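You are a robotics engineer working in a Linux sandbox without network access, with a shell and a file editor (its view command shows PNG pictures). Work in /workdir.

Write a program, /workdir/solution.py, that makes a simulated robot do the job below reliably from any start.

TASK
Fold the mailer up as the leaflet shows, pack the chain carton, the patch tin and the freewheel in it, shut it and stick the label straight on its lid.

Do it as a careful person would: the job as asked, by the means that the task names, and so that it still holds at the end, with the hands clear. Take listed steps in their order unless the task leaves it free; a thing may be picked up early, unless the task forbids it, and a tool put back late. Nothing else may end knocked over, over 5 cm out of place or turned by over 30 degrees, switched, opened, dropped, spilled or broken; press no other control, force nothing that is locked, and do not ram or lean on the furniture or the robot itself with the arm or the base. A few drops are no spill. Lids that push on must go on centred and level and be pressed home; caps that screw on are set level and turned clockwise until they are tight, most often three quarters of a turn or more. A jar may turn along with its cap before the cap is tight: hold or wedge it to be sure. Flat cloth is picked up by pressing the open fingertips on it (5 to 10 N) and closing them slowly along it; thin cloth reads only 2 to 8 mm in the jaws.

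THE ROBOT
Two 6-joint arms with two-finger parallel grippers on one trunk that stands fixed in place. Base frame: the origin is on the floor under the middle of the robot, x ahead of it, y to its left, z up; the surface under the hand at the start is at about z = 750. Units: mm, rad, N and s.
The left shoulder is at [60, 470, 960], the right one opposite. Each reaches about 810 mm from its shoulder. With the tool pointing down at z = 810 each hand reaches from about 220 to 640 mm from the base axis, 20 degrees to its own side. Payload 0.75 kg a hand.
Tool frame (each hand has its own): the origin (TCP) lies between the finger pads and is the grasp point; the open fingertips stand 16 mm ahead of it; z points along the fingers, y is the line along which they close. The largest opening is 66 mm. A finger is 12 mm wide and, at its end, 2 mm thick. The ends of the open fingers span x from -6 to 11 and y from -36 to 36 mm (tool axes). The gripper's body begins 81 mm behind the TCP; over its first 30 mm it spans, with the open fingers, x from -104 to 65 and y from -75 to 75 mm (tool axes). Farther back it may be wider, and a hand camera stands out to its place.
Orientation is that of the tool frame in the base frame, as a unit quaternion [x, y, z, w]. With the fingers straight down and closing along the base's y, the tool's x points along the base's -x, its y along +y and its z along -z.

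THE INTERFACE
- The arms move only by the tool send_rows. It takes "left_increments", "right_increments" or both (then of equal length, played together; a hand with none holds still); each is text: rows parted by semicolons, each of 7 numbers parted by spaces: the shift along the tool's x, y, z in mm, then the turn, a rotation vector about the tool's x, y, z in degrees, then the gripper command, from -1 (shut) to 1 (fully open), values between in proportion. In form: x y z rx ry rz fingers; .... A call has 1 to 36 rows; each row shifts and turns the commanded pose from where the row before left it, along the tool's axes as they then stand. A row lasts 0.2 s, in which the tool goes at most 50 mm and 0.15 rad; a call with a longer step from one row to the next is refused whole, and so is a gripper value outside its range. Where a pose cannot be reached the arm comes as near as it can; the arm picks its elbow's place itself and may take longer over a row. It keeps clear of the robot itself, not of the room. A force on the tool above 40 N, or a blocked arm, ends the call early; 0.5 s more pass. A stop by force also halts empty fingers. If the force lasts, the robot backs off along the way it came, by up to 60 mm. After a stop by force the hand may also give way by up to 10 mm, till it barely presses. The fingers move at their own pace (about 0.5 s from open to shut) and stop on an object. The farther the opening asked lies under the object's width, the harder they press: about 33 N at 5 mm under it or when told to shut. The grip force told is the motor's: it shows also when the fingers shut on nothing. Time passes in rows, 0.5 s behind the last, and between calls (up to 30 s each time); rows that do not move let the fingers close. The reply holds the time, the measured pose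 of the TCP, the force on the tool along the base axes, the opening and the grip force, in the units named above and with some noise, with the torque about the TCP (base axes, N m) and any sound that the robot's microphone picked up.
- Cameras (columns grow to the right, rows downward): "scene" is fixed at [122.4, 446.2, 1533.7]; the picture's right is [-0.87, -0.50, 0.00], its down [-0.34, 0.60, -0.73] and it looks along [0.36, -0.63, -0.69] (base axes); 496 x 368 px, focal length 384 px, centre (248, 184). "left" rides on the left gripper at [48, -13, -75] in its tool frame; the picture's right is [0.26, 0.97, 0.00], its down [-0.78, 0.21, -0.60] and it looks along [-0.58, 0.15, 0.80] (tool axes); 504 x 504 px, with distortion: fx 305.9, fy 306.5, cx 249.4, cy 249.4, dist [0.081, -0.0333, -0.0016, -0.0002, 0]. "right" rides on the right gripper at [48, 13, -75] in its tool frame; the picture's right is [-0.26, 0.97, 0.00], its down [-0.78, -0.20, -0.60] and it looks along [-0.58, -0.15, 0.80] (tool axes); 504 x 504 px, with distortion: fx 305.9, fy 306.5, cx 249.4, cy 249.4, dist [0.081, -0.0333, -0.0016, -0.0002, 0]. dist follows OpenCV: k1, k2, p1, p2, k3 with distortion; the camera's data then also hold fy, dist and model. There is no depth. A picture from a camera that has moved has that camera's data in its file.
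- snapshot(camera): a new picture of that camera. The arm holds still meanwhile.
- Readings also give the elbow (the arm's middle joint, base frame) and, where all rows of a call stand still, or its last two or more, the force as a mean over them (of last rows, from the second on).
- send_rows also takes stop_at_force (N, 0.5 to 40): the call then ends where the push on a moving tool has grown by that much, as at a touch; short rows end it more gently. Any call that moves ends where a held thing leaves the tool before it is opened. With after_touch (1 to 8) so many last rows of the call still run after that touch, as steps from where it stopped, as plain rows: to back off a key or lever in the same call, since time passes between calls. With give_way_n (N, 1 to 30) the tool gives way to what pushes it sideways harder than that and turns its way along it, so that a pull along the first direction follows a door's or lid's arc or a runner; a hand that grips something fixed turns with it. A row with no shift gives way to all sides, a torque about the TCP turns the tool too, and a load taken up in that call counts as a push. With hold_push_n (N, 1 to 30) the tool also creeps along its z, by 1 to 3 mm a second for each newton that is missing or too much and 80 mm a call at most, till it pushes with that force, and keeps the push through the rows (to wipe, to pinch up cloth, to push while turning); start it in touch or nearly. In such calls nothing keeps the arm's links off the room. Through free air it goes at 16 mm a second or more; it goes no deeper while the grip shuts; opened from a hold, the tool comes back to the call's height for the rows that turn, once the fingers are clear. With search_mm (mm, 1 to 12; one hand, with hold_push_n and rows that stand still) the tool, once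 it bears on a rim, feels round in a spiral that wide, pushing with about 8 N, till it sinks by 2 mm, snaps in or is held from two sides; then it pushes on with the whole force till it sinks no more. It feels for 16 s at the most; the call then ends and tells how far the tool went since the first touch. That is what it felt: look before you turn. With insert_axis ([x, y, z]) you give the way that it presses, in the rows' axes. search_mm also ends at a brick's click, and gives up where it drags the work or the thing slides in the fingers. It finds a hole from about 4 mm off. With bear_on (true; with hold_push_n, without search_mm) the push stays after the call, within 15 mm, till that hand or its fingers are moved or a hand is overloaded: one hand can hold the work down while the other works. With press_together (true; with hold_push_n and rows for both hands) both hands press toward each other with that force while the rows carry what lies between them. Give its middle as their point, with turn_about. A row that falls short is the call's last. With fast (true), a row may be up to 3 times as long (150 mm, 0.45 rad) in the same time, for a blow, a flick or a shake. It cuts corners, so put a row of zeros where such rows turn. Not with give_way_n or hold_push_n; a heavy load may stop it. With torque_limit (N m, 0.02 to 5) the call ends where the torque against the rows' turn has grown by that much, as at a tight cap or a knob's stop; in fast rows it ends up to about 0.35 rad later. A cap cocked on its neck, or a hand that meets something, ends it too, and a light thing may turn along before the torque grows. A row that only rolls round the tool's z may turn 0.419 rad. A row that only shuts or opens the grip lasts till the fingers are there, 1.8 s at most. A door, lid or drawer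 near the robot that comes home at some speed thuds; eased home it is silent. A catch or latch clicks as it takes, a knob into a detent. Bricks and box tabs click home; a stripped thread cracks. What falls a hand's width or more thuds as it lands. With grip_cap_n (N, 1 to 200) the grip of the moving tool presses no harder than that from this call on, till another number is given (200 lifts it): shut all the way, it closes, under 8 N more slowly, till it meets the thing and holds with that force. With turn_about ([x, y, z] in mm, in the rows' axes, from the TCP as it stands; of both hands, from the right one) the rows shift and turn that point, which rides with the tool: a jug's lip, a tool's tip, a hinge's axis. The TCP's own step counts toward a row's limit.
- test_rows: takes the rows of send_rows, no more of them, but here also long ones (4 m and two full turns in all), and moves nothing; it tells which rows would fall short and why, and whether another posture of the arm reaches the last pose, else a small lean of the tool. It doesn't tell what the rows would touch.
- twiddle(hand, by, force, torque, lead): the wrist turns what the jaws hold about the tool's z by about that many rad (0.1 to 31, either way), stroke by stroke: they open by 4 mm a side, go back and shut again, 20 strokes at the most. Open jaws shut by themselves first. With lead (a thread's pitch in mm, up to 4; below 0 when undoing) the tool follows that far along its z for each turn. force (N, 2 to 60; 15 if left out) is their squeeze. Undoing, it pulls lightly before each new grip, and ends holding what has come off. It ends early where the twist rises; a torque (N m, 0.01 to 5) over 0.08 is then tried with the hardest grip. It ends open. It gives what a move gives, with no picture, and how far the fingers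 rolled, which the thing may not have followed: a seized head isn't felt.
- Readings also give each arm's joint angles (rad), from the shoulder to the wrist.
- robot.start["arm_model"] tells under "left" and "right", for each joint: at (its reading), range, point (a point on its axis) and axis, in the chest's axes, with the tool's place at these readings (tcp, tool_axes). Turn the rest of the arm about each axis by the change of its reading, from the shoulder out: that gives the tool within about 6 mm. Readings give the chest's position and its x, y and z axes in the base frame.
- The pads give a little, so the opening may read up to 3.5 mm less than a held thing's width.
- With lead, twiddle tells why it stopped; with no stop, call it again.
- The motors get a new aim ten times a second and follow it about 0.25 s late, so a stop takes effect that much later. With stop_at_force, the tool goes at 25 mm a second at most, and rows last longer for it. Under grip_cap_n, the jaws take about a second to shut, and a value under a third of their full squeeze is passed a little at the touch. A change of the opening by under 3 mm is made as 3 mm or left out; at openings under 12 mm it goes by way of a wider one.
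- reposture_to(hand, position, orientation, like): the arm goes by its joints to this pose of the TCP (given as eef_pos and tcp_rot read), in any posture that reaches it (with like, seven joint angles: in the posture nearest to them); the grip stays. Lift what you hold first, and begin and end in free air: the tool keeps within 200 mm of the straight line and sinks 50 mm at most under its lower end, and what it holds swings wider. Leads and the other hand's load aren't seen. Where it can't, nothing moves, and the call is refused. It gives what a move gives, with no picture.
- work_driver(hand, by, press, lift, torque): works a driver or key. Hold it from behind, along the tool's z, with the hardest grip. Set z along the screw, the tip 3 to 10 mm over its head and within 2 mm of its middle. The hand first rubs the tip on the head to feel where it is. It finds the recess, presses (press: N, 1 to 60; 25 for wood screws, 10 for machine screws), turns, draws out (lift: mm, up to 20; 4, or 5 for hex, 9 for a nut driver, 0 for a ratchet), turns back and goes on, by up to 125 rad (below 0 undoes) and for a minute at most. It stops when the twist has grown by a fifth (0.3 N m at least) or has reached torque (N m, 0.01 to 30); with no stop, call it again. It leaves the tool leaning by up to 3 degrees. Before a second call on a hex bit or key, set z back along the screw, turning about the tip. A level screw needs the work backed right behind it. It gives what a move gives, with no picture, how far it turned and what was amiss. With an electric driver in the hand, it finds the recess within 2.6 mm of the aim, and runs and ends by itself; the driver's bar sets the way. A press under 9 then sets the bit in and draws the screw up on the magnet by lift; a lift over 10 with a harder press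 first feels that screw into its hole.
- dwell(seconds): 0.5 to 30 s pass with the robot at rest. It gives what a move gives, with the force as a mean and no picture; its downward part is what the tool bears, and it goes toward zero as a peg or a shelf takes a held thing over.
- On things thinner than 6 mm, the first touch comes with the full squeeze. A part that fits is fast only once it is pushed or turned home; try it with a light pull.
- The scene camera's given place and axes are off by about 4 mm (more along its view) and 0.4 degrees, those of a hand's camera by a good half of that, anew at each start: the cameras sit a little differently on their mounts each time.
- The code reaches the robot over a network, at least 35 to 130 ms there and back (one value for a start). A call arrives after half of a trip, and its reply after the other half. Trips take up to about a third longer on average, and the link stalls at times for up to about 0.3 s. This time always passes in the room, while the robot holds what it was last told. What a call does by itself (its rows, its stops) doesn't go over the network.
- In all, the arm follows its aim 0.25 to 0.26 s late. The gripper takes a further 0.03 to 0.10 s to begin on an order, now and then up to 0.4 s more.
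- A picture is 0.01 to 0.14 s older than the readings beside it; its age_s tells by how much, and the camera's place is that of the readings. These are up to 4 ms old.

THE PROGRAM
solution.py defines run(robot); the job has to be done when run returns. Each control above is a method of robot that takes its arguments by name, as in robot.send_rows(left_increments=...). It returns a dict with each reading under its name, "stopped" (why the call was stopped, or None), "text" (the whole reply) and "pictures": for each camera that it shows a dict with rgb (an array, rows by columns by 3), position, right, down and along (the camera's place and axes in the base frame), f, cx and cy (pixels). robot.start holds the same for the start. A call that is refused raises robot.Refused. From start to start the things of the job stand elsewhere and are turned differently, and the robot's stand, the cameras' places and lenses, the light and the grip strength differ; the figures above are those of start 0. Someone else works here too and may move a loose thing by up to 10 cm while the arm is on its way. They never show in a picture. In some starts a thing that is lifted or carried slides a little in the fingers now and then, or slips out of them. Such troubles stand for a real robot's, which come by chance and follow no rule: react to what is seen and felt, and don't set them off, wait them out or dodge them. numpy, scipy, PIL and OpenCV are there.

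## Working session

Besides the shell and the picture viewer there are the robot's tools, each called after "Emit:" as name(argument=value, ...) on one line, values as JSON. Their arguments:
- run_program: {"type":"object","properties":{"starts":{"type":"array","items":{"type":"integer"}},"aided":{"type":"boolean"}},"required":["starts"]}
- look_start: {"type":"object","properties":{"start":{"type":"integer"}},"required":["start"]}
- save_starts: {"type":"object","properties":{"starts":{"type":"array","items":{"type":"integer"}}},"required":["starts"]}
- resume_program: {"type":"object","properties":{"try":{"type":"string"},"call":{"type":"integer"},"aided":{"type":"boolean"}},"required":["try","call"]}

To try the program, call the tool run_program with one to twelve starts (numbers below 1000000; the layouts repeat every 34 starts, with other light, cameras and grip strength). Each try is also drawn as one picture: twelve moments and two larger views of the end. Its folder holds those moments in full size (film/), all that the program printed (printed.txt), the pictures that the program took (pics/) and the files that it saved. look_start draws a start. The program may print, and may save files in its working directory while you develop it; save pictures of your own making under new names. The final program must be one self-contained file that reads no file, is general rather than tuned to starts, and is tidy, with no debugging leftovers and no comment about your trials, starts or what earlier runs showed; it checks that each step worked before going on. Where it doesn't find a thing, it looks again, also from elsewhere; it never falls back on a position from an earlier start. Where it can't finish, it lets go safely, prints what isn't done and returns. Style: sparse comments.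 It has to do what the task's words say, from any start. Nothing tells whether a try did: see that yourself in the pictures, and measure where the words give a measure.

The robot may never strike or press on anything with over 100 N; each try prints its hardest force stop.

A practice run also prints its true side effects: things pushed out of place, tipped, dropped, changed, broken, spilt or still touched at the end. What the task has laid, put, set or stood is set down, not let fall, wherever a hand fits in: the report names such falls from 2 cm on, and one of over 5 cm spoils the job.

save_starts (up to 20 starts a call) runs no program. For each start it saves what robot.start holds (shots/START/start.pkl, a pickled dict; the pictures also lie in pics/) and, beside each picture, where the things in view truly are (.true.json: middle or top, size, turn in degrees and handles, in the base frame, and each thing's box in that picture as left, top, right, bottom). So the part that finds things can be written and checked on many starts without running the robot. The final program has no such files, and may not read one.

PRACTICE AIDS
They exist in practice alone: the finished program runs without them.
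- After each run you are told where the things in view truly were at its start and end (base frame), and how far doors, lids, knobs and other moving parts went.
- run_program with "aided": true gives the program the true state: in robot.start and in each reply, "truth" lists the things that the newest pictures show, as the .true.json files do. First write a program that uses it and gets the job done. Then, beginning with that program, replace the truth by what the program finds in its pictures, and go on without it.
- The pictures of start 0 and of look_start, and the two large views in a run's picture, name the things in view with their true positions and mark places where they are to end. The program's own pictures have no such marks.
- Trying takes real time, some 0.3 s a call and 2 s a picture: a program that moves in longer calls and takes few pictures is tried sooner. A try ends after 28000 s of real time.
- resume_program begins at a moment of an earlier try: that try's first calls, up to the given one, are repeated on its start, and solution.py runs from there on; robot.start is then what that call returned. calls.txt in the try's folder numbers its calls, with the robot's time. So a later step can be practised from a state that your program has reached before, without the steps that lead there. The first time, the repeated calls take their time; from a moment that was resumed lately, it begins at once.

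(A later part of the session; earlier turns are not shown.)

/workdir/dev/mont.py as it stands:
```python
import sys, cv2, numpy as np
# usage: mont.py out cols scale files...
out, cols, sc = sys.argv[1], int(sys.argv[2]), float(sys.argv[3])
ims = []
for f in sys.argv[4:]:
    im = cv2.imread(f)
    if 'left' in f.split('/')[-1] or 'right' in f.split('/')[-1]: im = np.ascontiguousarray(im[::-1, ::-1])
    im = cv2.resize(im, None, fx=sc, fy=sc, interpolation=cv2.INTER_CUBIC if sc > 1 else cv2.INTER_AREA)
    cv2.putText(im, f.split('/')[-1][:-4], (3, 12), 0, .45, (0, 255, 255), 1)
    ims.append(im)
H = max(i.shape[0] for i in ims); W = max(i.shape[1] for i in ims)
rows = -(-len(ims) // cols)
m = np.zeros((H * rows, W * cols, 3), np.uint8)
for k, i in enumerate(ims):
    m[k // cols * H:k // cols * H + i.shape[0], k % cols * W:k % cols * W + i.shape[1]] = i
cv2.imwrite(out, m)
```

Emit:
run_program(starts=[24], aided=true)

```text
start 24: the program ran to its end; ended at 74 s after 44 calls; force stops 0; side effects: spares box is still touched; picture: runs/008_start24/film.png
truly, at the start (base frame, mm): mailer middle [338.0, -70.0, 751.0], turned -101.0 degrees; chain carton middle [484.0, 123.0, 759.0], turned 102.0 degrees; mailer inside top [341.0, -71.0, 753.0], turned -101.0 degrees; patch tin middle [611.0, 98.0, 758.0], turned -39.0 degrees; freewheel middle [274.0, 225.0, 758.0], turned 48.0 degrees; label middle [397.0, -486.0, 825.0], turned -76.0 degrees; mailer left wall top middle [369.0, 87.0, 751.0], turned to 0.0 degrees (shut 90.0, open 0.0); mailer left inner wall middle [375.0, 120.0, 751.0], turned to 0.0 degrees (shut 90.0, open 0.0); mailer left outer wall middle [362.0, 53.0, 751.0], turned to -0.0 degrees (shut 90.0, open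 0.0); mailer left front ear middle [275.0, 60.0, 751.0], turned to -0.0 degrees (shut 90.0, open 0.0); mailer left back ear middle [445.0, 26.0, 751.0], turned to 0.0 degrees (shut 90.0, open 0.0); mailer right outer wall middle [313.0, -193.0, 751.0], turned to -0.0 degrees (shut 90.0, open 0.0); mailer front wall middle [251.0, -53.0, 751.0], turned to 0.0 degrees (shut 90.0, open 0.0); mailer right wall top middle [306.0, -227.0, 751.0], turned to 0.0 degrees (shut 90.0, open 0.0); mailer right back ear middle [400.0, -200.0, 751.0], turned to 0.0 degrees (shut 90.0, open 0.0); mailer right front ear middle [230.0, -166.0, 751.0], turned to -0.0 degrees (shut 90.0, open 0.0)
truly, at the end (base frame, mm): mailer middle [344.0, -81.0, 751.0], turned -101.0 degrees; chain carton middle [484.0, 123.0, 759.0], turned 102.0 degrees; mailer inside top [348.0, -82.0, 753.0], turned -101.0 degrees; patch tin middle [611.0, 98.0, 758.0], turned -39.0 degrees; freewheel middle [274.0, 225.0, 758.0], turned 48.0 degrees; label middle [397.0, -486.0, 825.0], turned -76.0 degrees; mailer left outer wall middle [368.0, 41.0, 751.0], turned to 0.0 degrees (shut 90.0, open 0.0); mailer right front ear middle [237.0, -178.0, 752.0], turned to -0.0 degrees (shut 90.0, open 0.0); mailer left wall top middle [374.0, 76.0, 752.0], turned to -0.0 degrees (shut 90.0, open 0.0); mailer left front ear middle [281.0, 48.0, 752.0], turned to 0.0 degrees (shut 90.0, open 0.0); mailer left back ear middle [451.0, 15.0, 752.0], turned to 0.0 degrees (shut 90.0, open 0.0); mailer front wall middle [258.0, -65.0, 752.0], turned to 0.1 degrees (shut 90.0, open 0.0); mailer back wall middle [430.0, -98.0, 751.0], turned to 0.0 degrees (shut 90.0, open 0.0); mailer right outer wall middle [320.0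, -204.0, 752.0], turned to 0.2 degrees (shut 90.0, open 0.0); mailer right wall top middle [314.0, -238.0, 752.0], turned to 0.0 degrees (shut 90.0, open 0.0); mailer left inner wall middle [381.0, 109.0, 752.0], turned to -0.0 degrees (shut 90.0, open 0.0)
truly, parts that move: mailer left wall top turns from 90 (shut) to 0 (open) degrees: 0 at the start, 0 to 0 on the way, -0 at the end; mailer left inner wall turns from 90 (shut) to 0 (open) degrees: 0 at the start, 0 to 0 on the way, -0 at the end; mailer left outer wall turns from 90 (shut) to 0 (open) degrees: -0 at the start, -0 to -0 on the way, 0 at the end; mailer left front ear turns from 90 (shut) to 0 (open) degrees: -0 at the start, -0 to -0 on the way, 0 at the end; mailer left back ear turns from 90 (shut) to 0 (open) degrees: 0 at the start, 0 to 0 on the way, 0 at the end; mailer right outer wall turns from 90 (shut) to 0 (open) degrees: -0 at the start, -0 to 0.2 on the way, 0.2 at the end; mailer front wall turns from 90 (shut) to 0 (open) degrees: 0 at the start, 0 to 0.1 on the way, 0.1 at the end; mailer right wall top turns from 90 (shut) to 0 (open) degrees: 0 at the start, 0 to 0 on the way, 0 at the end
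0.4 2.2 0.7]
cal 7 [336.8 -71.5] -102.20199090707771 true [338. -70.] -101.0 [0.9 0.9 0.8 0.9 0.6 1.4 0.7]
STATE= {'left': {'offset': [-0.00431, -0.00446, 0.00397, 0.03116, -0.02128, -0.03075], 'mount': [-0.15312, 2.16326, 0.47079, -0.00082, 0.00122, -0.00027]}, 'right': {'offset': [-0.02522, -0.00011, 0.00157, 0.02807, 0.03415, -0.05811], 'mount': [-1.84164, 1.79538, 2.86146, 0.00116, 0.00286, -0.00059]}}
18  l [-61.3  -1.   60.5] e[-1.3 -1.   0.5] F[ -7 -10   1] w0 r [155.6 -84.   61.7] e[0.6 1.  1.7] F[0 1 4] w0 [338 -70 751 y-101 t0]  
19  l [-61.6  -2.6   8.5] e[-1.6 -2.6 -1.5] F[-4 -4  3] w0 r [154.8 -84.3  10.9] e[-0.2  0.6  0.8] F[0 2 1] w0 [338 -70 751 y-101 t0]  
20 down l [-57.    1.5   7.3] e[3.  1.5 7.3] F[ -9 -10  11] w0 r [154.4 -84.1   5.8] e[-0.6  0.8  0.8] F[0 1 2] w0 [340 -74 751 y-101 t0]  
21 down l [-54.7   3.5   7.4] e[ 5.3  3.5 12.4] F[ -9 -10  14] w0 r [154.3 -84.3   4.4] e[-0.7  0.7  4.4] F[0 0 2] w0 [341 -77 751 y-101 t0]  
22 down l [-53.1   5.    7.1] e[ 6.9  5.  17.1] F[-11 -11  20] w0 r [154.5 -84.3   4.2] e[-0.5  0.7  9.2] F[1 0 2] w0 [343 -79 751 y-101 t0]  
25 in r [146.5 -81.9   6.6] e[-1.5  3.1  9.6] F[ 6 -2  3] w0 [343 -79 751 y-101 t0]  
26 in r [139.3 -82.3   7.1] e[-2.7  2.7 10.1] F[ 4 -3  3] w0 [343 -80 751 y-101 t0]  
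27 in r [134.6 -82.4   7.1] e[-1.4  2.6 10.1] F[ 6 -1  3] w0 [343 -80 751 y-101 t0]  
28 in r [129.1 -83.2   7.6] e[-0.9  1.8 10.6] F[ 6 -1  3] w0 [343 -80 751 y-101 t0]  
30 arc r [130.6 -84.3  14.6] e[-1.3  0.7 11.1] F[-6  0 -6] w0 [343 -80 751 y-101 t0]  
31 arc r [131.3 -84.1  18.7] e[-0.1  0.9 10.9] F[-2  0 -5] w0 [343 -80 751 y-101 t0]  
32 arc r [126.  -82.5  29. ] e[-3.5  2.5 13.2] F[-2  0 -5] w0 [343 -80 751 y-101 t0]  
33 arc r [123.8 -83.3  35. ] e[-2.5  1.7 12.1] F[ 1 -2 -6] w0 [343 -80 751 y-101 t0]  
34 arc r [117.3 -82.8  44.2] e[-2.4  2.2 13. ] F[ 0  0 -7] w0 [343 -80 751 y-101 t0]  
35 arc r [109.2 -82.7  49.6] e[-1.8  2.3 13.1] F[ 1  0 -7] w0 [343 -80 751 y-101 t0]  
36 arc r [100.2 -82.9  49.3] e[-0.6  2.1 10.5] F[ 7 -2  2] w0 [344 -81 751 y-101 t0]  
37 arc r [ 89.1 -83.4  48.5] e[-0.9  1.6 10.5] F[ 7 -2  2] w0 [344 -81 751 y-101 t0]  
40 back r [128.6 -84.3  57.3] e[-1.4  0.7 12.3] F[-8  2 -4] w0 [344 -81 751 y-101 t0]  
41 wait r [130.  -84.   57.4] e[-0.   1.  12.4] F[-5  1 -3] w0 [344 -81 751 y-101 t0]  
42 wait r [130.3 -83.9  57.8] e[ 0.3  1.1 12.8] F[-5  1 -3] w0 [344 -81 751 y-101 t0]  
43 wait r [130.2 -83.7  58. ] e[ 0.2  1.3 13. ] F[-4  1 -3] w0 [344 -81 751 y-101 t0]
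```

```bash
cd /workdir; cat > dev/txt.py <<'EOF'
import pickle,sys
L=pickle.load(open(sys.argv[1]+'/log.pkl','rb'))
skip=('clock','left_','right_','chest','left joints','right joints','taken')
for i,(n,k,r) in enumerate(L):
    x=[l for l in r['text'].split('\n') if not l.startswith(skip)]
    if x or r.get('stopped'): print(i,n,r.get('stopped'),x)
EOF
python3 dev/txt.py runs/008_start24; python3 dev/mont.py tmp/m.png 3 1 $(ls runs/008_start24/pics/*.png | tail -6)
```

```text
(no output)
```

View /workdir/tmp/m.png

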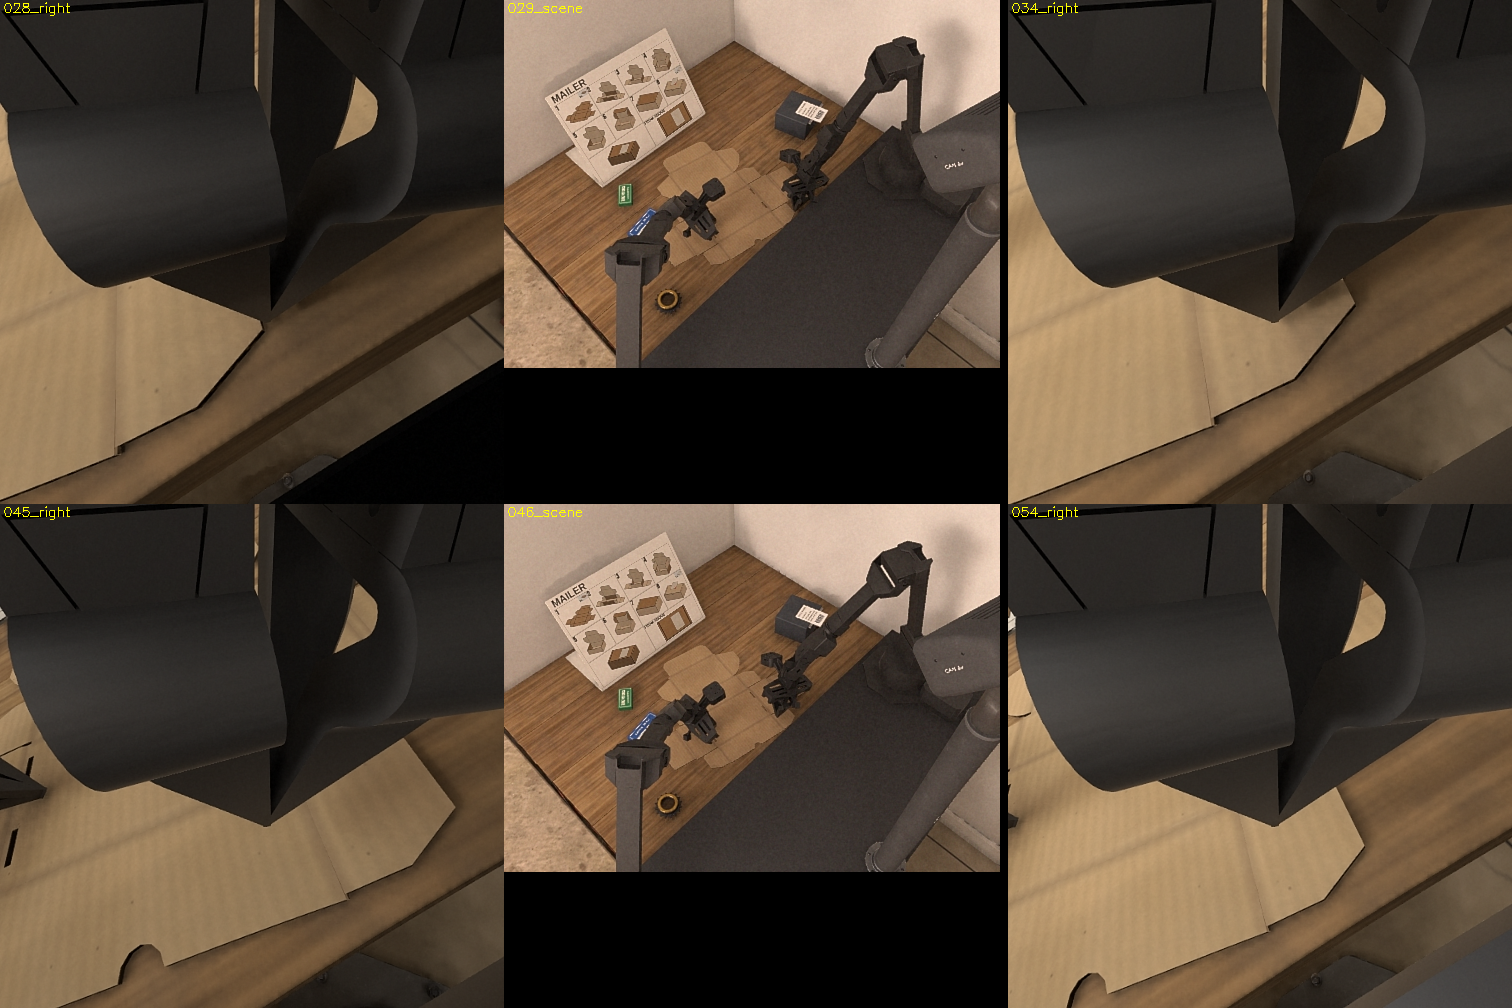

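```bash
cd /workdir && ls -la . src dev runs && cat src/a_core.py
```

```text
.:
total 60
drwxr-xr-x 10 agent agent  4096 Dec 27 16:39 .
drwxr-xr-x 22 root  root   4096 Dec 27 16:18 ..
drwxr-xr-x  2 agent agent  4096 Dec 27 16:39 __pycache__
drwxr-xr-x  2 agent agent  4096 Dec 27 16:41 dev
drwxr-xr-x  2 agent agent  4096 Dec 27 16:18 pics
drwxr-xr-x  8 agent agent  4096 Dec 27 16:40 runs
drwxr-xr-x 36 agent agent  4096 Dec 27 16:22 shots
-rw-r--r--  1 agent agent 20342 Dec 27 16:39 solution.py
drwxr-xr-x  2 agent agent  4096 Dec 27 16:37 src
drwxr-xr-x  3 agent agent  4096 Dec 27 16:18 start0
drwxr-xr-x  2 agent agent  4096 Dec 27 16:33 tmp

dev:
total 68
drwxr-xr-x  2 agent agent 4096 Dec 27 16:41 .
drwxr-xr-x 10 agent agent 4096 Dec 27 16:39 ..
-rw-r--r--  1 agent agent 2604 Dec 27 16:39 dbg.py
-rw-r--r--  1 agent agent  718 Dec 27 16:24 e1.py
-rw-r--r--  1 agent agent 1174 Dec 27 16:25 e2.py
-rw-r--r--  1 agent agent 1762 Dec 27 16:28 e3.py
-rw-r--r--  1 agent agent  489 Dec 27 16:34 e4.py
-rw-r--r--  1 agent agent 1035 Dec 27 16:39 e5.py
-rw-r--r--  1 agent agent 1427 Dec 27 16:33 kin0.py
-rw-r--r--  1 agent agent 3043 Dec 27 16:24 lib0.py
-rw-r--r--  1 agent agent  331 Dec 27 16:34 logc.py
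-rwxr-xr-x  1 agent agent  101 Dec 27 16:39 mk.sh
-rw-r--r--  1 agent agent  784 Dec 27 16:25 mont.py
-rw-r--r--  1 agent agent  302 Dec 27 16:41 txt.py
-rw-r--r--  1 agent agent 1287 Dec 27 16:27 vis0.py
-rw-r--r--  1 agent agent 5981 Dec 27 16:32 vis1.py

runs:
total 32
drwxr-xr-x  8 agent agent 4096 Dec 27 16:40 .
drwxr-xr-x 10 agent agent 4096 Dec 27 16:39 ..
drwxr-xr-x  4 agent agent 4096 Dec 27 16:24 003_start0
drwxr-xr-x  4 agent agent 4096 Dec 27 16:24 004_start0
drwxr-xr-x  4 agent agent 4096 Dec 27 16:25 005_start0
drwxr-xr-x  4 agent agent 4096 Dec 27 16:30 006_start0
drwxr-xr-x  4 agent agent 4096 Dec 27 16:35 007_start24
drwxr-xr-x  4 agent agent 4096 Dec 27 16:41 008_start24

src:
total 32
drwxr-xr-x  2 agent agent 4096 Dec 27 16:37 .
drwxr-xr-x 10 agent agent 4096 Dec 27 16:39 ..
-rw-r--r--  1 agent agent 5366 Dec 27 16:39 a_core.py
-rw-r--r--  1 agent agent 6178 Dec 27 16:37 b_flat.py
-rw-r--r--  1 agent agent 5159 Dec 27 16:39 c_bot.py
import cv2
import numpy as np
from scipy.ndimage import gaussian_filter1d
from scipy.optimize import least_squares
from scipy.spatial.transform import Rotation as Rot

TABLE = 750.0
HANDS = ('left', 'right')
SIDE = {'left': -1, 'right': 1}
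JOINTS = [0, 1, 3, 4, 5, 6]
EX, EY, EZ = np.eye(3)


class Failed(Exception):
    pass


def vec(*v):
    return np.array(v, float)


def unit(v):
    v = np.asarray(v, float)
    return v / np.linalg.norm(v)


def expm(w):
    a = np.sqrt(w @ w)
    if a < 1e-12:
        return np.eye(3)
    x, y, z = w / a
    K = np.array([[0, -z, y], [z, 0, -x], [-y, x, 0]])
    return np.eye(3) + np.sin(a) * K + (1 - np.cos(a)) * K @ K


def logm(R):
    return Rot.from_matrix(R).as_rotvec()


def rot(axis, deg):
    return expm(unit(axis) * np.radians(deg))


def frame(z, y):
    z = unit(z)
    y = unit(np.asarray(y, float) - z * np.dot(y, z))
    return np.column_stack([np.cross(y, z), y, z])


def cross(a, b):
    return a[..., [1, 2, 0]] * b[..., [2, 0, 1]] - a[..., [2, 0, 1]] * b[..., [1, 2, 0]]


DOWN = frame(-EZ, EY)
TIP = vec(0, 0, 16)


class Arm:
    """Kinematics of one arm. Poses are those of the point between the fingertips."""
    LAG_UP = vec(-3, -11, -9, -5, -5, -4) / 1000
    LAG_DOWN = vec(3, 27, 10, 5, 5, 4) / 1000

    def __init__(self, name, start):
        self.name = name
        m = start['arm_model'][name]
        self.at = np.array(m['at'])[JOINTS]
        self.limits = np.array(m['range'])[JOINTS]
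        self.axes = np.array([unit(m['axis'][j]) for j in JOINTS])
        self.points = np.array(m['point'])[JOINTS] + vec(0, 0, round(start['chest position'][2]))
        self.tcp = np.array(m['tcp']) + vec(0, 0, round(start['chest position'][2]))
        self.tool = Rot.from_matrix(np.array(m['tool_axes']).T).as_matrix()
        self.offset = np.zeros(6)
        self.mount = np.zeros(6)
        self.read(start)
        self.cmd = self.raw
        self.goal = self.q.copy()
        self.lag = (self.LAG_UP + self.LAG_DOWN) / 2
        self.trim = np.zeros(6)
        self.opening = 66.0

    def fk(self, q):
        R, t = np.eye(3), np.zeros(3)
        axes, points = np.empty((6, 3)), np.empty((6, 3))
        for j in range(6):
            axes[j], points[j] = R @ self.axes[j], R @ self.points[j] + t
            Q = expm(axes[j] * (q[j] - self.at[j]))
            R, t = Q @ R, Q @ (t - points[j]) + points[j]
        p = R @ self.tcp + t
        return p, R @ self.tool, cross(axes, p - points).T, axes.T

    def true(self, q):
        p, R, Jp, Jr = self.fk(q + self.offset)
        return p + R @ TIP, R, Jp + cross(Jr.T, R @ TIP).T, Jr

    def ik(self, p, R, q):
        q = q.copy()
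        for _ in range(40):
            p0, R0, Jp, Jr = self.true(q)
            e = np.r_[p - p0, 200 * logm(R @ R0.T)]
            if np.abs(e).max() < .02:
                break
            J = np.vstack([Jp, 200 * Jr])
            d = np.linalg.solve(J.T @ J + np.eye(6), J.T @ e)
            q += d * min(1, .3 / np.abs(d).max())
        return q, np.abs(e).max()

    def read(self, reply):
        n = self.name
        self.raw = np.array(reply[n + '_eef_pos']), Rot.from_quat(reply[n + '_tcp_rot']).as_matrix()
        q = np.array(reply[n + '_joint angles'])[JOINTS]
        p, _, Jp, _ = self.fk(q)
        self.q = q + Jp.T @ np.linalg.solve(Jp @ Jp.T + 3e3 * np.eye(3), self.raw[0] - p)
        self.width = reply[n + '_gripper_width']
        self.force = np.array(reply[n + '_force'])

    @property
    def pose(self):
        return self.true(self.q)[:2]

    @property
    def aim(self):
        return self.true(self.goal)[:2]

    def row(self, q, opening):
        """One row towards joint angles q, leading each joint by its friction."""
        lo, hi = self.LAG_UP, self.LAG_DOWN
        self.lag = np.clip(self.lag - (q - self.goal) * (hi - lo) / .004, lo, hi)
        self.goal, self.opening = q, opening
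        p1, R1 = self.fk(q - self.lag - self.trim)[:2]
        p0, R0 = self.cmd
        shift, turn = R0.T @ (p1 - p0), logm(R0.T @ R1)
        shift *= min(1, 49.5 / max(np.linalg.norm(shift), 1e-9))
        turn *= min(1, .148 / max(np.linalg.norm(turn), 1e-9))
        row = np.round(np.r_[shift, np.degrees(turn), opening / 33 - 1], 3)
        self.cmd = p0 + R0 @ row[:3], R0 @ expm(np.radians(row[3:6]))
        return ' '.join('%.3f' % x for x in row)


def camera_pose(pic):
    R = np.column_stack([pic['right'], pic['down'], pic['along']])
    return np.array(pic['position'], float), Rot.from_matrix(R).as_matrix()


def project(pic, X, pose):
    c = (np.asarray(X, float) - pose[0]) @ pose[1]
    z = np.maximum(c[..., 2], 1e-3)
    x, y = c[..., 0] / z, c[..., 1] / z
    if 'dist' in pic:
        k1, k2, p1, p2, k3 = pic['dist']
        r2 = np.minimum(x * x + y * y, 2.0)
        k = 1 + k1 * r2 + k2 * r2 ** 2 + k3 * r2 ** 3
        x, y = x * k + 2 * p1 * x * y + p2 * (r2 + 2 * x * x), y * k + p1 * (r2 + 2 * y * y) + 2 * p2 * x * y
    return np.clip(np.stack([pic['f'] * x + pic['cx'], pic.get('fy', pic['f']) * y + pic['cy']], -1), -9999, 9999)


def sample(img, px):
    px = px.astype(np.float32)
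    shape = px.shape[:-1]
    px = px.reshape(shape[0], -1, 2)
    return cv2.remap(img, px[..., 0], px[..., 1], cv2.INTER_LINEAR).reshape(shape + img.shape[2:])


def nudge(pose, x):
    return pose[0] + x[:3], expm(x[3:6]) @ pose[1]
```

```bash
cd /workdir && cat src/b_flat.py src/c_bot.py dev/dbg.py dev/mk.sh dev/e5.py
```

```text
# The flat blank in its own frame: x to the right, y towards the lid, in mm.
CARD = 2.6
HALF_OUTLINE = [
    (0, 287.3), (58, 287.3), (63, 286), (70.5, 281.5), (76.5, 273), (77.5, 255), (77.5, 230.5), (82.5, 230), (82.5, 223),
    (136.3, 204.3), (136.3, 169.5), (126, 154), (115, 139), (104, 129), (93, 123.5), (82.5, 121.5), (82.5, 120),
    (90.3, 120), (90.3, 118), (118.5, 116), (142.5, 102), (142.5, 63), (139.5, 60), (139.5, 58), (156.3, 58), (156.3, 54),
    (163, 53.5), (224.3, 50.5), (224.3, -50.5), (163, -53.5), (156.3, -54), (156.3, -58), (139.5, -58), (139.5, -60),
    (142.5, -63), (142.5, -102), (118.5, -116), (90.3, -118), (90.3, -119.3), (10.5, -119.3), (7.4, -111.9), (0, -108.8)]
OUTLINE = np.array(HALF_OUTLINE + [(-u, v) for u, v in HALF_OUTLINE[-2:0:-1]], float)
RIM, CUT, CREASE = 0, 1, 2


def flat_marks():
    lines = [(a, b, RIM) for a, b in zip(OUTLINE, np.roll(OUTLINE, -1, 0))]
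    for s in (-1, 1):
        for t in (-1, 1):
            lines += [((87 * s, 19 * t), (87 * s, 40.5 * t), CUT), ((95 * s, 59 * t), (137 * s, 59 * t), CUT),
                      ((90 * s, 64 * t), (90 * s, 114 * t), CREASE)]
        lines.append(((81.8 * s, 128), (81.8 * s, 220), CREASE))
    lines += [((-75, v), (75, v), CREASE) for v in (-56.5, 56.5, 119.4, 229.1)]
    marks = []
    for a, b, kind in lines:
        a, d = np.array(a, float), np.subtract(b, a)
        length = np.linalg.norm(d)
        n, d = int(length / 7), d / length
        marks += [(*(a + d * (2 + (i + .5) / n * (length - 4))), -d[1], d[0], kind) for i in range(n)]
    marks = np.array(marks)
    return marks[:, :2], marks[:, 2:4], marks[:, 4].astype(int)


MARKS, MARK_NORMALS, MARK_KINDS = flat_marks()


class Place:
    """A frame that lies on the table."""

    def __init__(self, x, y, yaw):
        self.xyt = vec(x, y, yaw)
        self.origin, self.R = vec(x, y, TABLE), expm(EZ * yaw)

    def __call__(self, p):
        return self.origin + np.asarray(p, float) @ self.R.T

    def flat(self, uv, z=CARD):
        return self.origin + uv @ self.R[:, :2].T + EZ * z

    def local(self, p):
        return (p - self.origin) @ self.R


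def card_contrast(pic):
    """Log brightness in which card stands out from wood, and where either is in view."""
    rgb = pic['rgb'].astype(np.float32) + 8
    soft = cv2.GaussianBlur(rgb, (0, 0), 1.5)
    brown = ((np.log(soft[..., 0] / soft[..., 2]) > .24) & (soft[..., 0] > 60)).astype(np.uint8)
    brown = cv2.morphologyEx(brown, cv2.MORPH_CLOSE, np.ones((9, 9), np.uint8))
    brown = cv2.erode(brown, np.ones((5, 5), np.uint8), borderValue=0)
    return np.log(rgb[..., 2] * .7 + rgb[..., 1] * .3), brown.astype(np.float32)


def search_blank(pic, pose, guess, reach, turn, count=1):
    """The likeliest places of the flat blank round a guess, by its outline."""
    grey, usable = card_contrast(pic)
    res, k = 3.0, int(reach / 3)
    axis = np.arange(-110 - k, 111 + k) * res
    px = project(pic, guess.flat(np.stack(np.meshgrid(axis, axis), -1)), pose)
    seen = cv2.erode((sample(usable, px) > .99).astype(np.uint8), np.ones((3, 3), np.uint8))
    gy, gx = np.gradient(sample(cv2.GaussianBlur(grey, (0, 0), 1.0), px))
    weight = seen / (np.hypot(gx, gy) + .05)
    gx, gy = (cv2.GaussianBlur(g * weight, (0, 0), 1.5) for g in (gx, gy))
    found = []
    for a in np.radians(np.arange(-turn, turn + .1, 2)):
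        R = expm(EZ * a)[:2, :2]
        cells = np.round(MARKS[MARK_KINDS == RIM] @ R.T / res).astype(int) + 110
        score = np.zeros((2 * k + 1, 2 * k + 1), np.float32)
        for (i, j), n in zip(cells, MARK_NORMALS[MARK_KINDS == RIM] @ R.T):
            score -= gx[j:j + 2 * k + 1, i:i + 2 * k + 1] * n[0] + gy[j:j + 2 * k + 1, i:i + 2 * k + 1] * n[1]
        j, i = np.unravel_index(score.argmax(), score.shape)
        found.append((score[j, i], Place(*guess.flat(vec(i - k, j - k) * res)[:2], guess.xyt[2] + a)))
    return [place for _, place in sorted(found, key=lambda f: -f[0])[:count]]


def fit_camera(pic, pose, place, radii=(14, 10, 6, 4, 3, 2.5)):
    """The camera pose that puts the blank's lines on those in the picture, its weight, and the share that fits."""
    grey, usable = card_contrast(pic)
    grey = cv2.GaussianBlur(grey, (0, 0), .7)
    along = MARK_NORMALS[:, ::-1] * [1, -1]
    origin, rows = pose[0], np.arange(len(MARKS))
    for radius in radii:
        s = np.linspace(-1, 1, 41) * (radius + 3)
        ds = s[1] - s[0]
        uv = (MARKS[:, None, None] + s[:, None, None] * MARK_NORMALS[:, None, None]
              + np.linspace(-2.5, 2.5, 5)[:, None] * along[:, None, None])
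        px = project(pic, place.flat(uv), pose)
        profile, seen = sample(grey, px).mean(2), sample(usable, px).min(2) > .9
        step = -gaussian_filter1d(profile, .8 / ds, order=1, mode='nearest') / ds
        line = gaussian_filter1d(profile, 1.5 / ds, order=2, mode='nearest', truncate=6) / ds ** 2 * 2
        r = np.where((MARK_KINDS == RIM)[:, None], step, line) * (np.abs(s) <= radius) * seen
        k = np.clip(r.argmax(1), 1, len(s) - 2)
        a, b, c = r[rows, k - 1], r[rows, k], r[rows, k + 1]
        seen = seen[:, 14:27].all(1)
        good = (a > 0) & (c > 0) & (b > np.where(MARK_KINDS == CREASE, .008, .025)) & seen
        good &= (MARK_KINDS != CREASE) | (radius < 7)
        if good.sum() < 20:
            return pose, np.zeros((6, 6)), 0, 0.0
        offset = s[k] + ds * .5 * (a - c) / np.minimum(a - 2 * b + c, -1e-9)
        X = place.flat(MARKS[good])
        hit = project(pic, place.flat((MARKS + offset[:, None] * MARK_NORMALS)[good]), pose)
        t = project(pic, place.flat((MARKS + along)[good]), pose) - project(pic, X, pose)
        normal = t[:, ::-1] * [1, -1] / np.maximum(np.linalg.norm(t, axis=1), 1e-9)[:, None]
        fit = least_squares(
            lambda x: np.r_[((project(pic, X, nudge(pose, x)) - hit) * normal).sum(1), (pose[0] + x[:3] - origin) / 60],
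            np.zeros(6), x_scale=[1, 1, 1, .003, .003, .003], loss='cauchy', f_scale=radius / 5, max_nfev=15)
        pose = nudge(pose, fit.x)
    fitting = int((np.abs(fit.fun[:-3]) < .8).sum())
    return pose, fit.jac.T @ fit.jac, fitting, fitting / seen.sum()


class View:
    """A picture together with the readings at its time."""

    def __init__(self, pic, arm=None):
        self.pic, self.arm = pic, arm
        if arm:
            self.q, self.width = arm.q.copy(), arm.width
            p, R = camera_pose(pic)
            self.eye = arm.raw[1].T @ (p - arm.raw[0]) - TIP, arm.raw[1].T @ R

    @property
    def pose(self):
        if not self.arm:
            return camera_pose(self.pic)
        p, R = self.arm.true(self.q)[:2]
        c, C = nudge(self.arm.eye, self.arm.mount)
        return p + R @ c, R @ C


class Bot:
    def __init__(self, robot):
        self.robot, self.reply = robot, robot.start
        self.arms = {h: Arm(h, robot.start) for h in HANDS}
        for h, arm in self.arms.items():
            arm.eye = View(robot.start['pictures'][h], arm).eye

    def update(self, reply):
        self.reply = reply
        for arm in self.arms.values():
            arm.read(reply)

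    def look(self, camera):
        return View(self.robot.snapshot(camera=camera)['pictures'][camera], self.arms.get(camera))

    def move(self, speed=25, turn=6.5, rest=0, **ways):
        """Play ways of (point, orientation, opening) for one hand or both; speed is in mm a row."""
        count = max(len(w) for w in ways.values())
        steps, plans = np.ones(count, int), {}
        for h, way in ways.items():
            arm = self.arms[h]
            plan = [(*arm.aim, arm.opening)]
            for i in range(count):
                given = (*way[i], None, None) if i < len(way) else (None,) * 3
                plan.append(tuple(old if new is None else new for old, new in zip(plan[-1], given)))
                (p0, R0, _), (p1, R1, _) = plan[-2:]
                need = max(np.linalg.norm(p1 - p0) / speed, np.degrees(np.linalg.norm(logm(R1 @ R0.T))) / turn)
                steps[i] = max(steps[i], np.ceil(need - .05))
            plans[h] = plan
        paths = {}
        for h, plan in plans.items():
            arm = self.arms[h]
            q, paths[h] = arm.goal, []
            for (p0, R0, _), (p1, R1, opening), n in zip(plan, plan[1:], steps):
                w = logm(R1 @ R0.T)
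                for f in np.arange(1, n + 1) / n:
                    q, miss = arm.ik(p0 + (p1 - p0) * f, expm(w * f) @ R0, q)
                    if miss > 1 or (q < arm.limits[:, 0] + .03).any() or (q > arm.limits[:, 1] - .03).any():
                        raise Failed('the %s hand cannot reach %s %s' % (h, np.round(p0 + (p1 - p0) * f), np.round(q, 2)))
                    paths[h].append((q, opening))
            paths[h] += paths[h][-1:] * rest
        self.play(paths)

    def play(self, paths):
        for i in range(0, max(len(p) for p in paths.values()), 36):
            rows = {h + '_increments': '; '.join(self.arms[h].row(*x) for x in p[i:i + 36]) for h, p in paths.items()}
            self.update(self.robot.send_rows(**rows))
            if self.reply['stopped']:
                raise Failed('stopped: %s' % self.reply['stopped'])

    def aim_camera(self, hand, target, along, distance, heading):
        """The hand's pose from which its camera looks along a direction at a target."""
        c, C = self.arms[hand].eye
        R = frame(along, heading) @ C.T
        return target - unit(along) * distance - R @ c, R


def calibrate(shots, place):
    """Fit the arms' reading errors and the blank's place to camera poses (view, pose, weight) in the blank's frame."""
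    arms = list({view.arm for view, _, _ in shots})
    spread = np.r_[.025, .012, .012, .07, .04, .07, [2.0] * 3, [.004] * 3]
    floor = np.diag(vec(.4, .4, .4, .0012, .0012, .0012) ** 2)
    whiten = [np.linalg.cholesky(np.linalg.inv(np.linalg.inv(w) + floor)).T for _, _, w in shots]

    def residuals(x):
        at = Place(*(place.xyt + x[:3] * [1, 1, .005]))
        for i, arm in enumerate(arms):
            arm.offset, arm.mount = (x[3 + 12 * i:15 + 12 * i] * spread).reshape(2, 6)
        out = [x[3:]]
        for arm in arms:
            q = next(view.q for view, _, _ in shots if view.arm is arm)
            out.append((arm.fk(q + arm.offset)[0] - arm.fk(q)[0]) / 6)
        for (view, (c, C), _), W in zip(shots, whiten):
            p, R = view.pose
            out.append(W @ np.r_[at.local(p) - c, logm(at.R.T @ R @ C.T)])
        return np.concatenate(out)

    fit = least_squares(residuals, np.zeros(3 + 12 * len(arms)), loss='soft_l1', f_scale=2.5)
    return Place(*(place.xyt + fit.x[:3] * [1, 1, .005])), residuals(fit.x)[15 * len(arms):].reshape(-1, 6)


def measure_blank(view, guess, reach, turn):
    """(view, camera pose in the blank's frame, weight) and the blank's rough place, or None if it isn't seen."""
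    pose, home, best = view.pose, Place(0, 0, 0), None
    for place in search_blank(view.pic, pose, guess, reach, turn, 3):
        (c, C), weight, count, share = fit_camera(view.pic, (home(place.local(pose[0])), place.R.T @ pose[1]), home)
        if count > 70 and share > .55 and (not best or count > best[0]):
            best = count, (view, (home.local(c), C), weight), place
            if share > .75:
                break
    return best and best[1:]


import pickle
np.set_printoptions(suppress=True, precision=1, linewidth=220)
class Log:
    def __init__(s, robot): s.r=robot; s.start=robot.start; s.log=[('start',{},robot.start)]; s.Refused=robot.Refused; s.T={}; s.see(robot.start)
    def see(s,r):
        for t in r.get('truth',[]): s.T[t['name']]=t
        s.fresh={t['name'] for t in r.get('truth',[])}
    def __getattr__(s, n):
        def f(**k):
            r=getattr(s.r,n)(**k); s.log.append((n,k,r)); s.see(r); return r
        return f
    def save(s): pickle.dump(s.log,open('log.pkl','wb'))
    def place(s):
        m=s.T['mailer']; return Place(m['centre'][0],m['centre'][1],np.radians(m['yaw']))
    def angles(s):
        ab=lambda n:''.join(w[0] for w in n.split()[1:]).upper()
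        m=s.T['mailer']
        return '[%d %d %d y%d t%d] '%(*m['centre'],m['yaw'],m['tilt'])+' '.join('%s%d'%(ab(n),t['now']) for n,t in sorted(s.T.items()) if 'now' in t and abs(t['now'])>.6 and n in s.fresh)
def say(b,place,tag='',hands=HANDS):
    o='%d %s'%(len(b.robot.log)-1,tag)
    for h in hands:
        a=b.arms[h]; o+=' %s %s e%s F%s w%.0f'%(h[0],place.local(a.pose[0]),(a.pose[0]-a.aim[0])@place.R,np.round(a.force@place.R).astype(int),a.width)
    print(o,b.robot.angles() if 'mailer' in b.robot.T else '',' '.join(l for l in b.reply['text'].split('\n') if 'sound' in l or 'heard' in l))
def dump(b):
    print('STATE=',{h:{k:np.round(getattr(a,k),5).tolist() for k in ('offset','mount')} for h,a in b.arms.items()})
def guarded(f):
    def run(robot):
        robot=Log(robot)
        try: f(robot)
        except Failed as e: print('FAILED',e)
        finally: robot.save()
    return run
PARK={'left':(vec(330,250,1000),DOWN),'right':(vec(330,-300,1000),DOWN)}
def quickcal(b,place):
    shots=[]
    b.move(left=[PARK['left']],right=[PARK['right']],speed=45)
    for h in HANDS:
        s=SIDE[h]; arm=b.arms[h]
        for tgt,along,d,yaw in (((-40*-s,60),(0.1,0.1*s,-1),330,10*s),((0,20),(0.5,0.5*s,-1),280,60*s),((40*s,40),(0.7,0,-1),230,-20*s),((0,0),(-.1,.7*s,-1),260,100*s)):
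            tgt=place.flat(vec(*tgt))
            try: b.move(**{h:[b.aim_camera(h,tgt,vec(*along),d,rot(EZ,yaw)@EX)]},speed=45,turn=8,rest=1)
            except Failed as e: print(e); continue
            m=measure_blank(b.look(h),place,75,12)
            if m: shots.append(m[0])
            else: print('no fit')
        b.move(**{h:[PARK[h]]},speed=45,turn=8)
    pl,res=calibrate(shots,place)
    print('cal',len(shots),pl.xyt[:2],np.degrees(pl.xyt[2]),'true',place.xyt[:2],np.degrees(place.xyt[2]),np.abs(res).max(1))
    dump(b)
    return pl
#!/bin/sh
cd /workdir; cat src/*.py dev/dbg.py "$@" > solution.py; python3 -m py_compile solution.py
@guarded
def run(robot):
    b=Bot(robot)
    pl=quickcal(b,robot.place())
    W=lambda *p: pl(p); D=lambda *d: pl.R@vec(*d)
    RL=frame(D(.6,0,-1),D(0,-1,0)*-1)
    RR=frame(D(-.36,0,-1),D(-1,0,0))
    b.move(left=[(W(-60,0,60),RL,0)],right=[(W(155,-85,60),RR,0)]); say(b,pl)
    b.move(left=[(W(-60,0,10),)],right=[(W(155,-85,10),)],speed=10); say(b,pl)
    for z in (5,0,-5):
        b.move(left=[(W(-60,0,z-5),)],right=[(W(155,-85,z),)],speed=3); say(b,pl,'down')
    b.look('right');b.look('scene')
    for u in (148,142,136,130):
        b.move(right=[(W(u,-85,-3),)],speed=3); say(b,pl,'in',['right'])
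    b.look('right')
    for a in (5,10,20,30,45,60,75,90):
        r=42; a=np.radians(a)
        b.move(right=[(W(90+r*np.cos(a),-85,-1+52*np.sin(a)*(1-.25*a/1.57)),)],speed=3); say(b,pl,'arc',['right'])
    b.look('right');b.look('scene')
    b.move(right=[(W(130,-85,45),)],speed=8); say(b,pl,'back',['right'])
    for i in range(3):
        b.update(robot.dwell(seconds=5)); say(b,pl,'wait',['right'])
    b.look('right')
```

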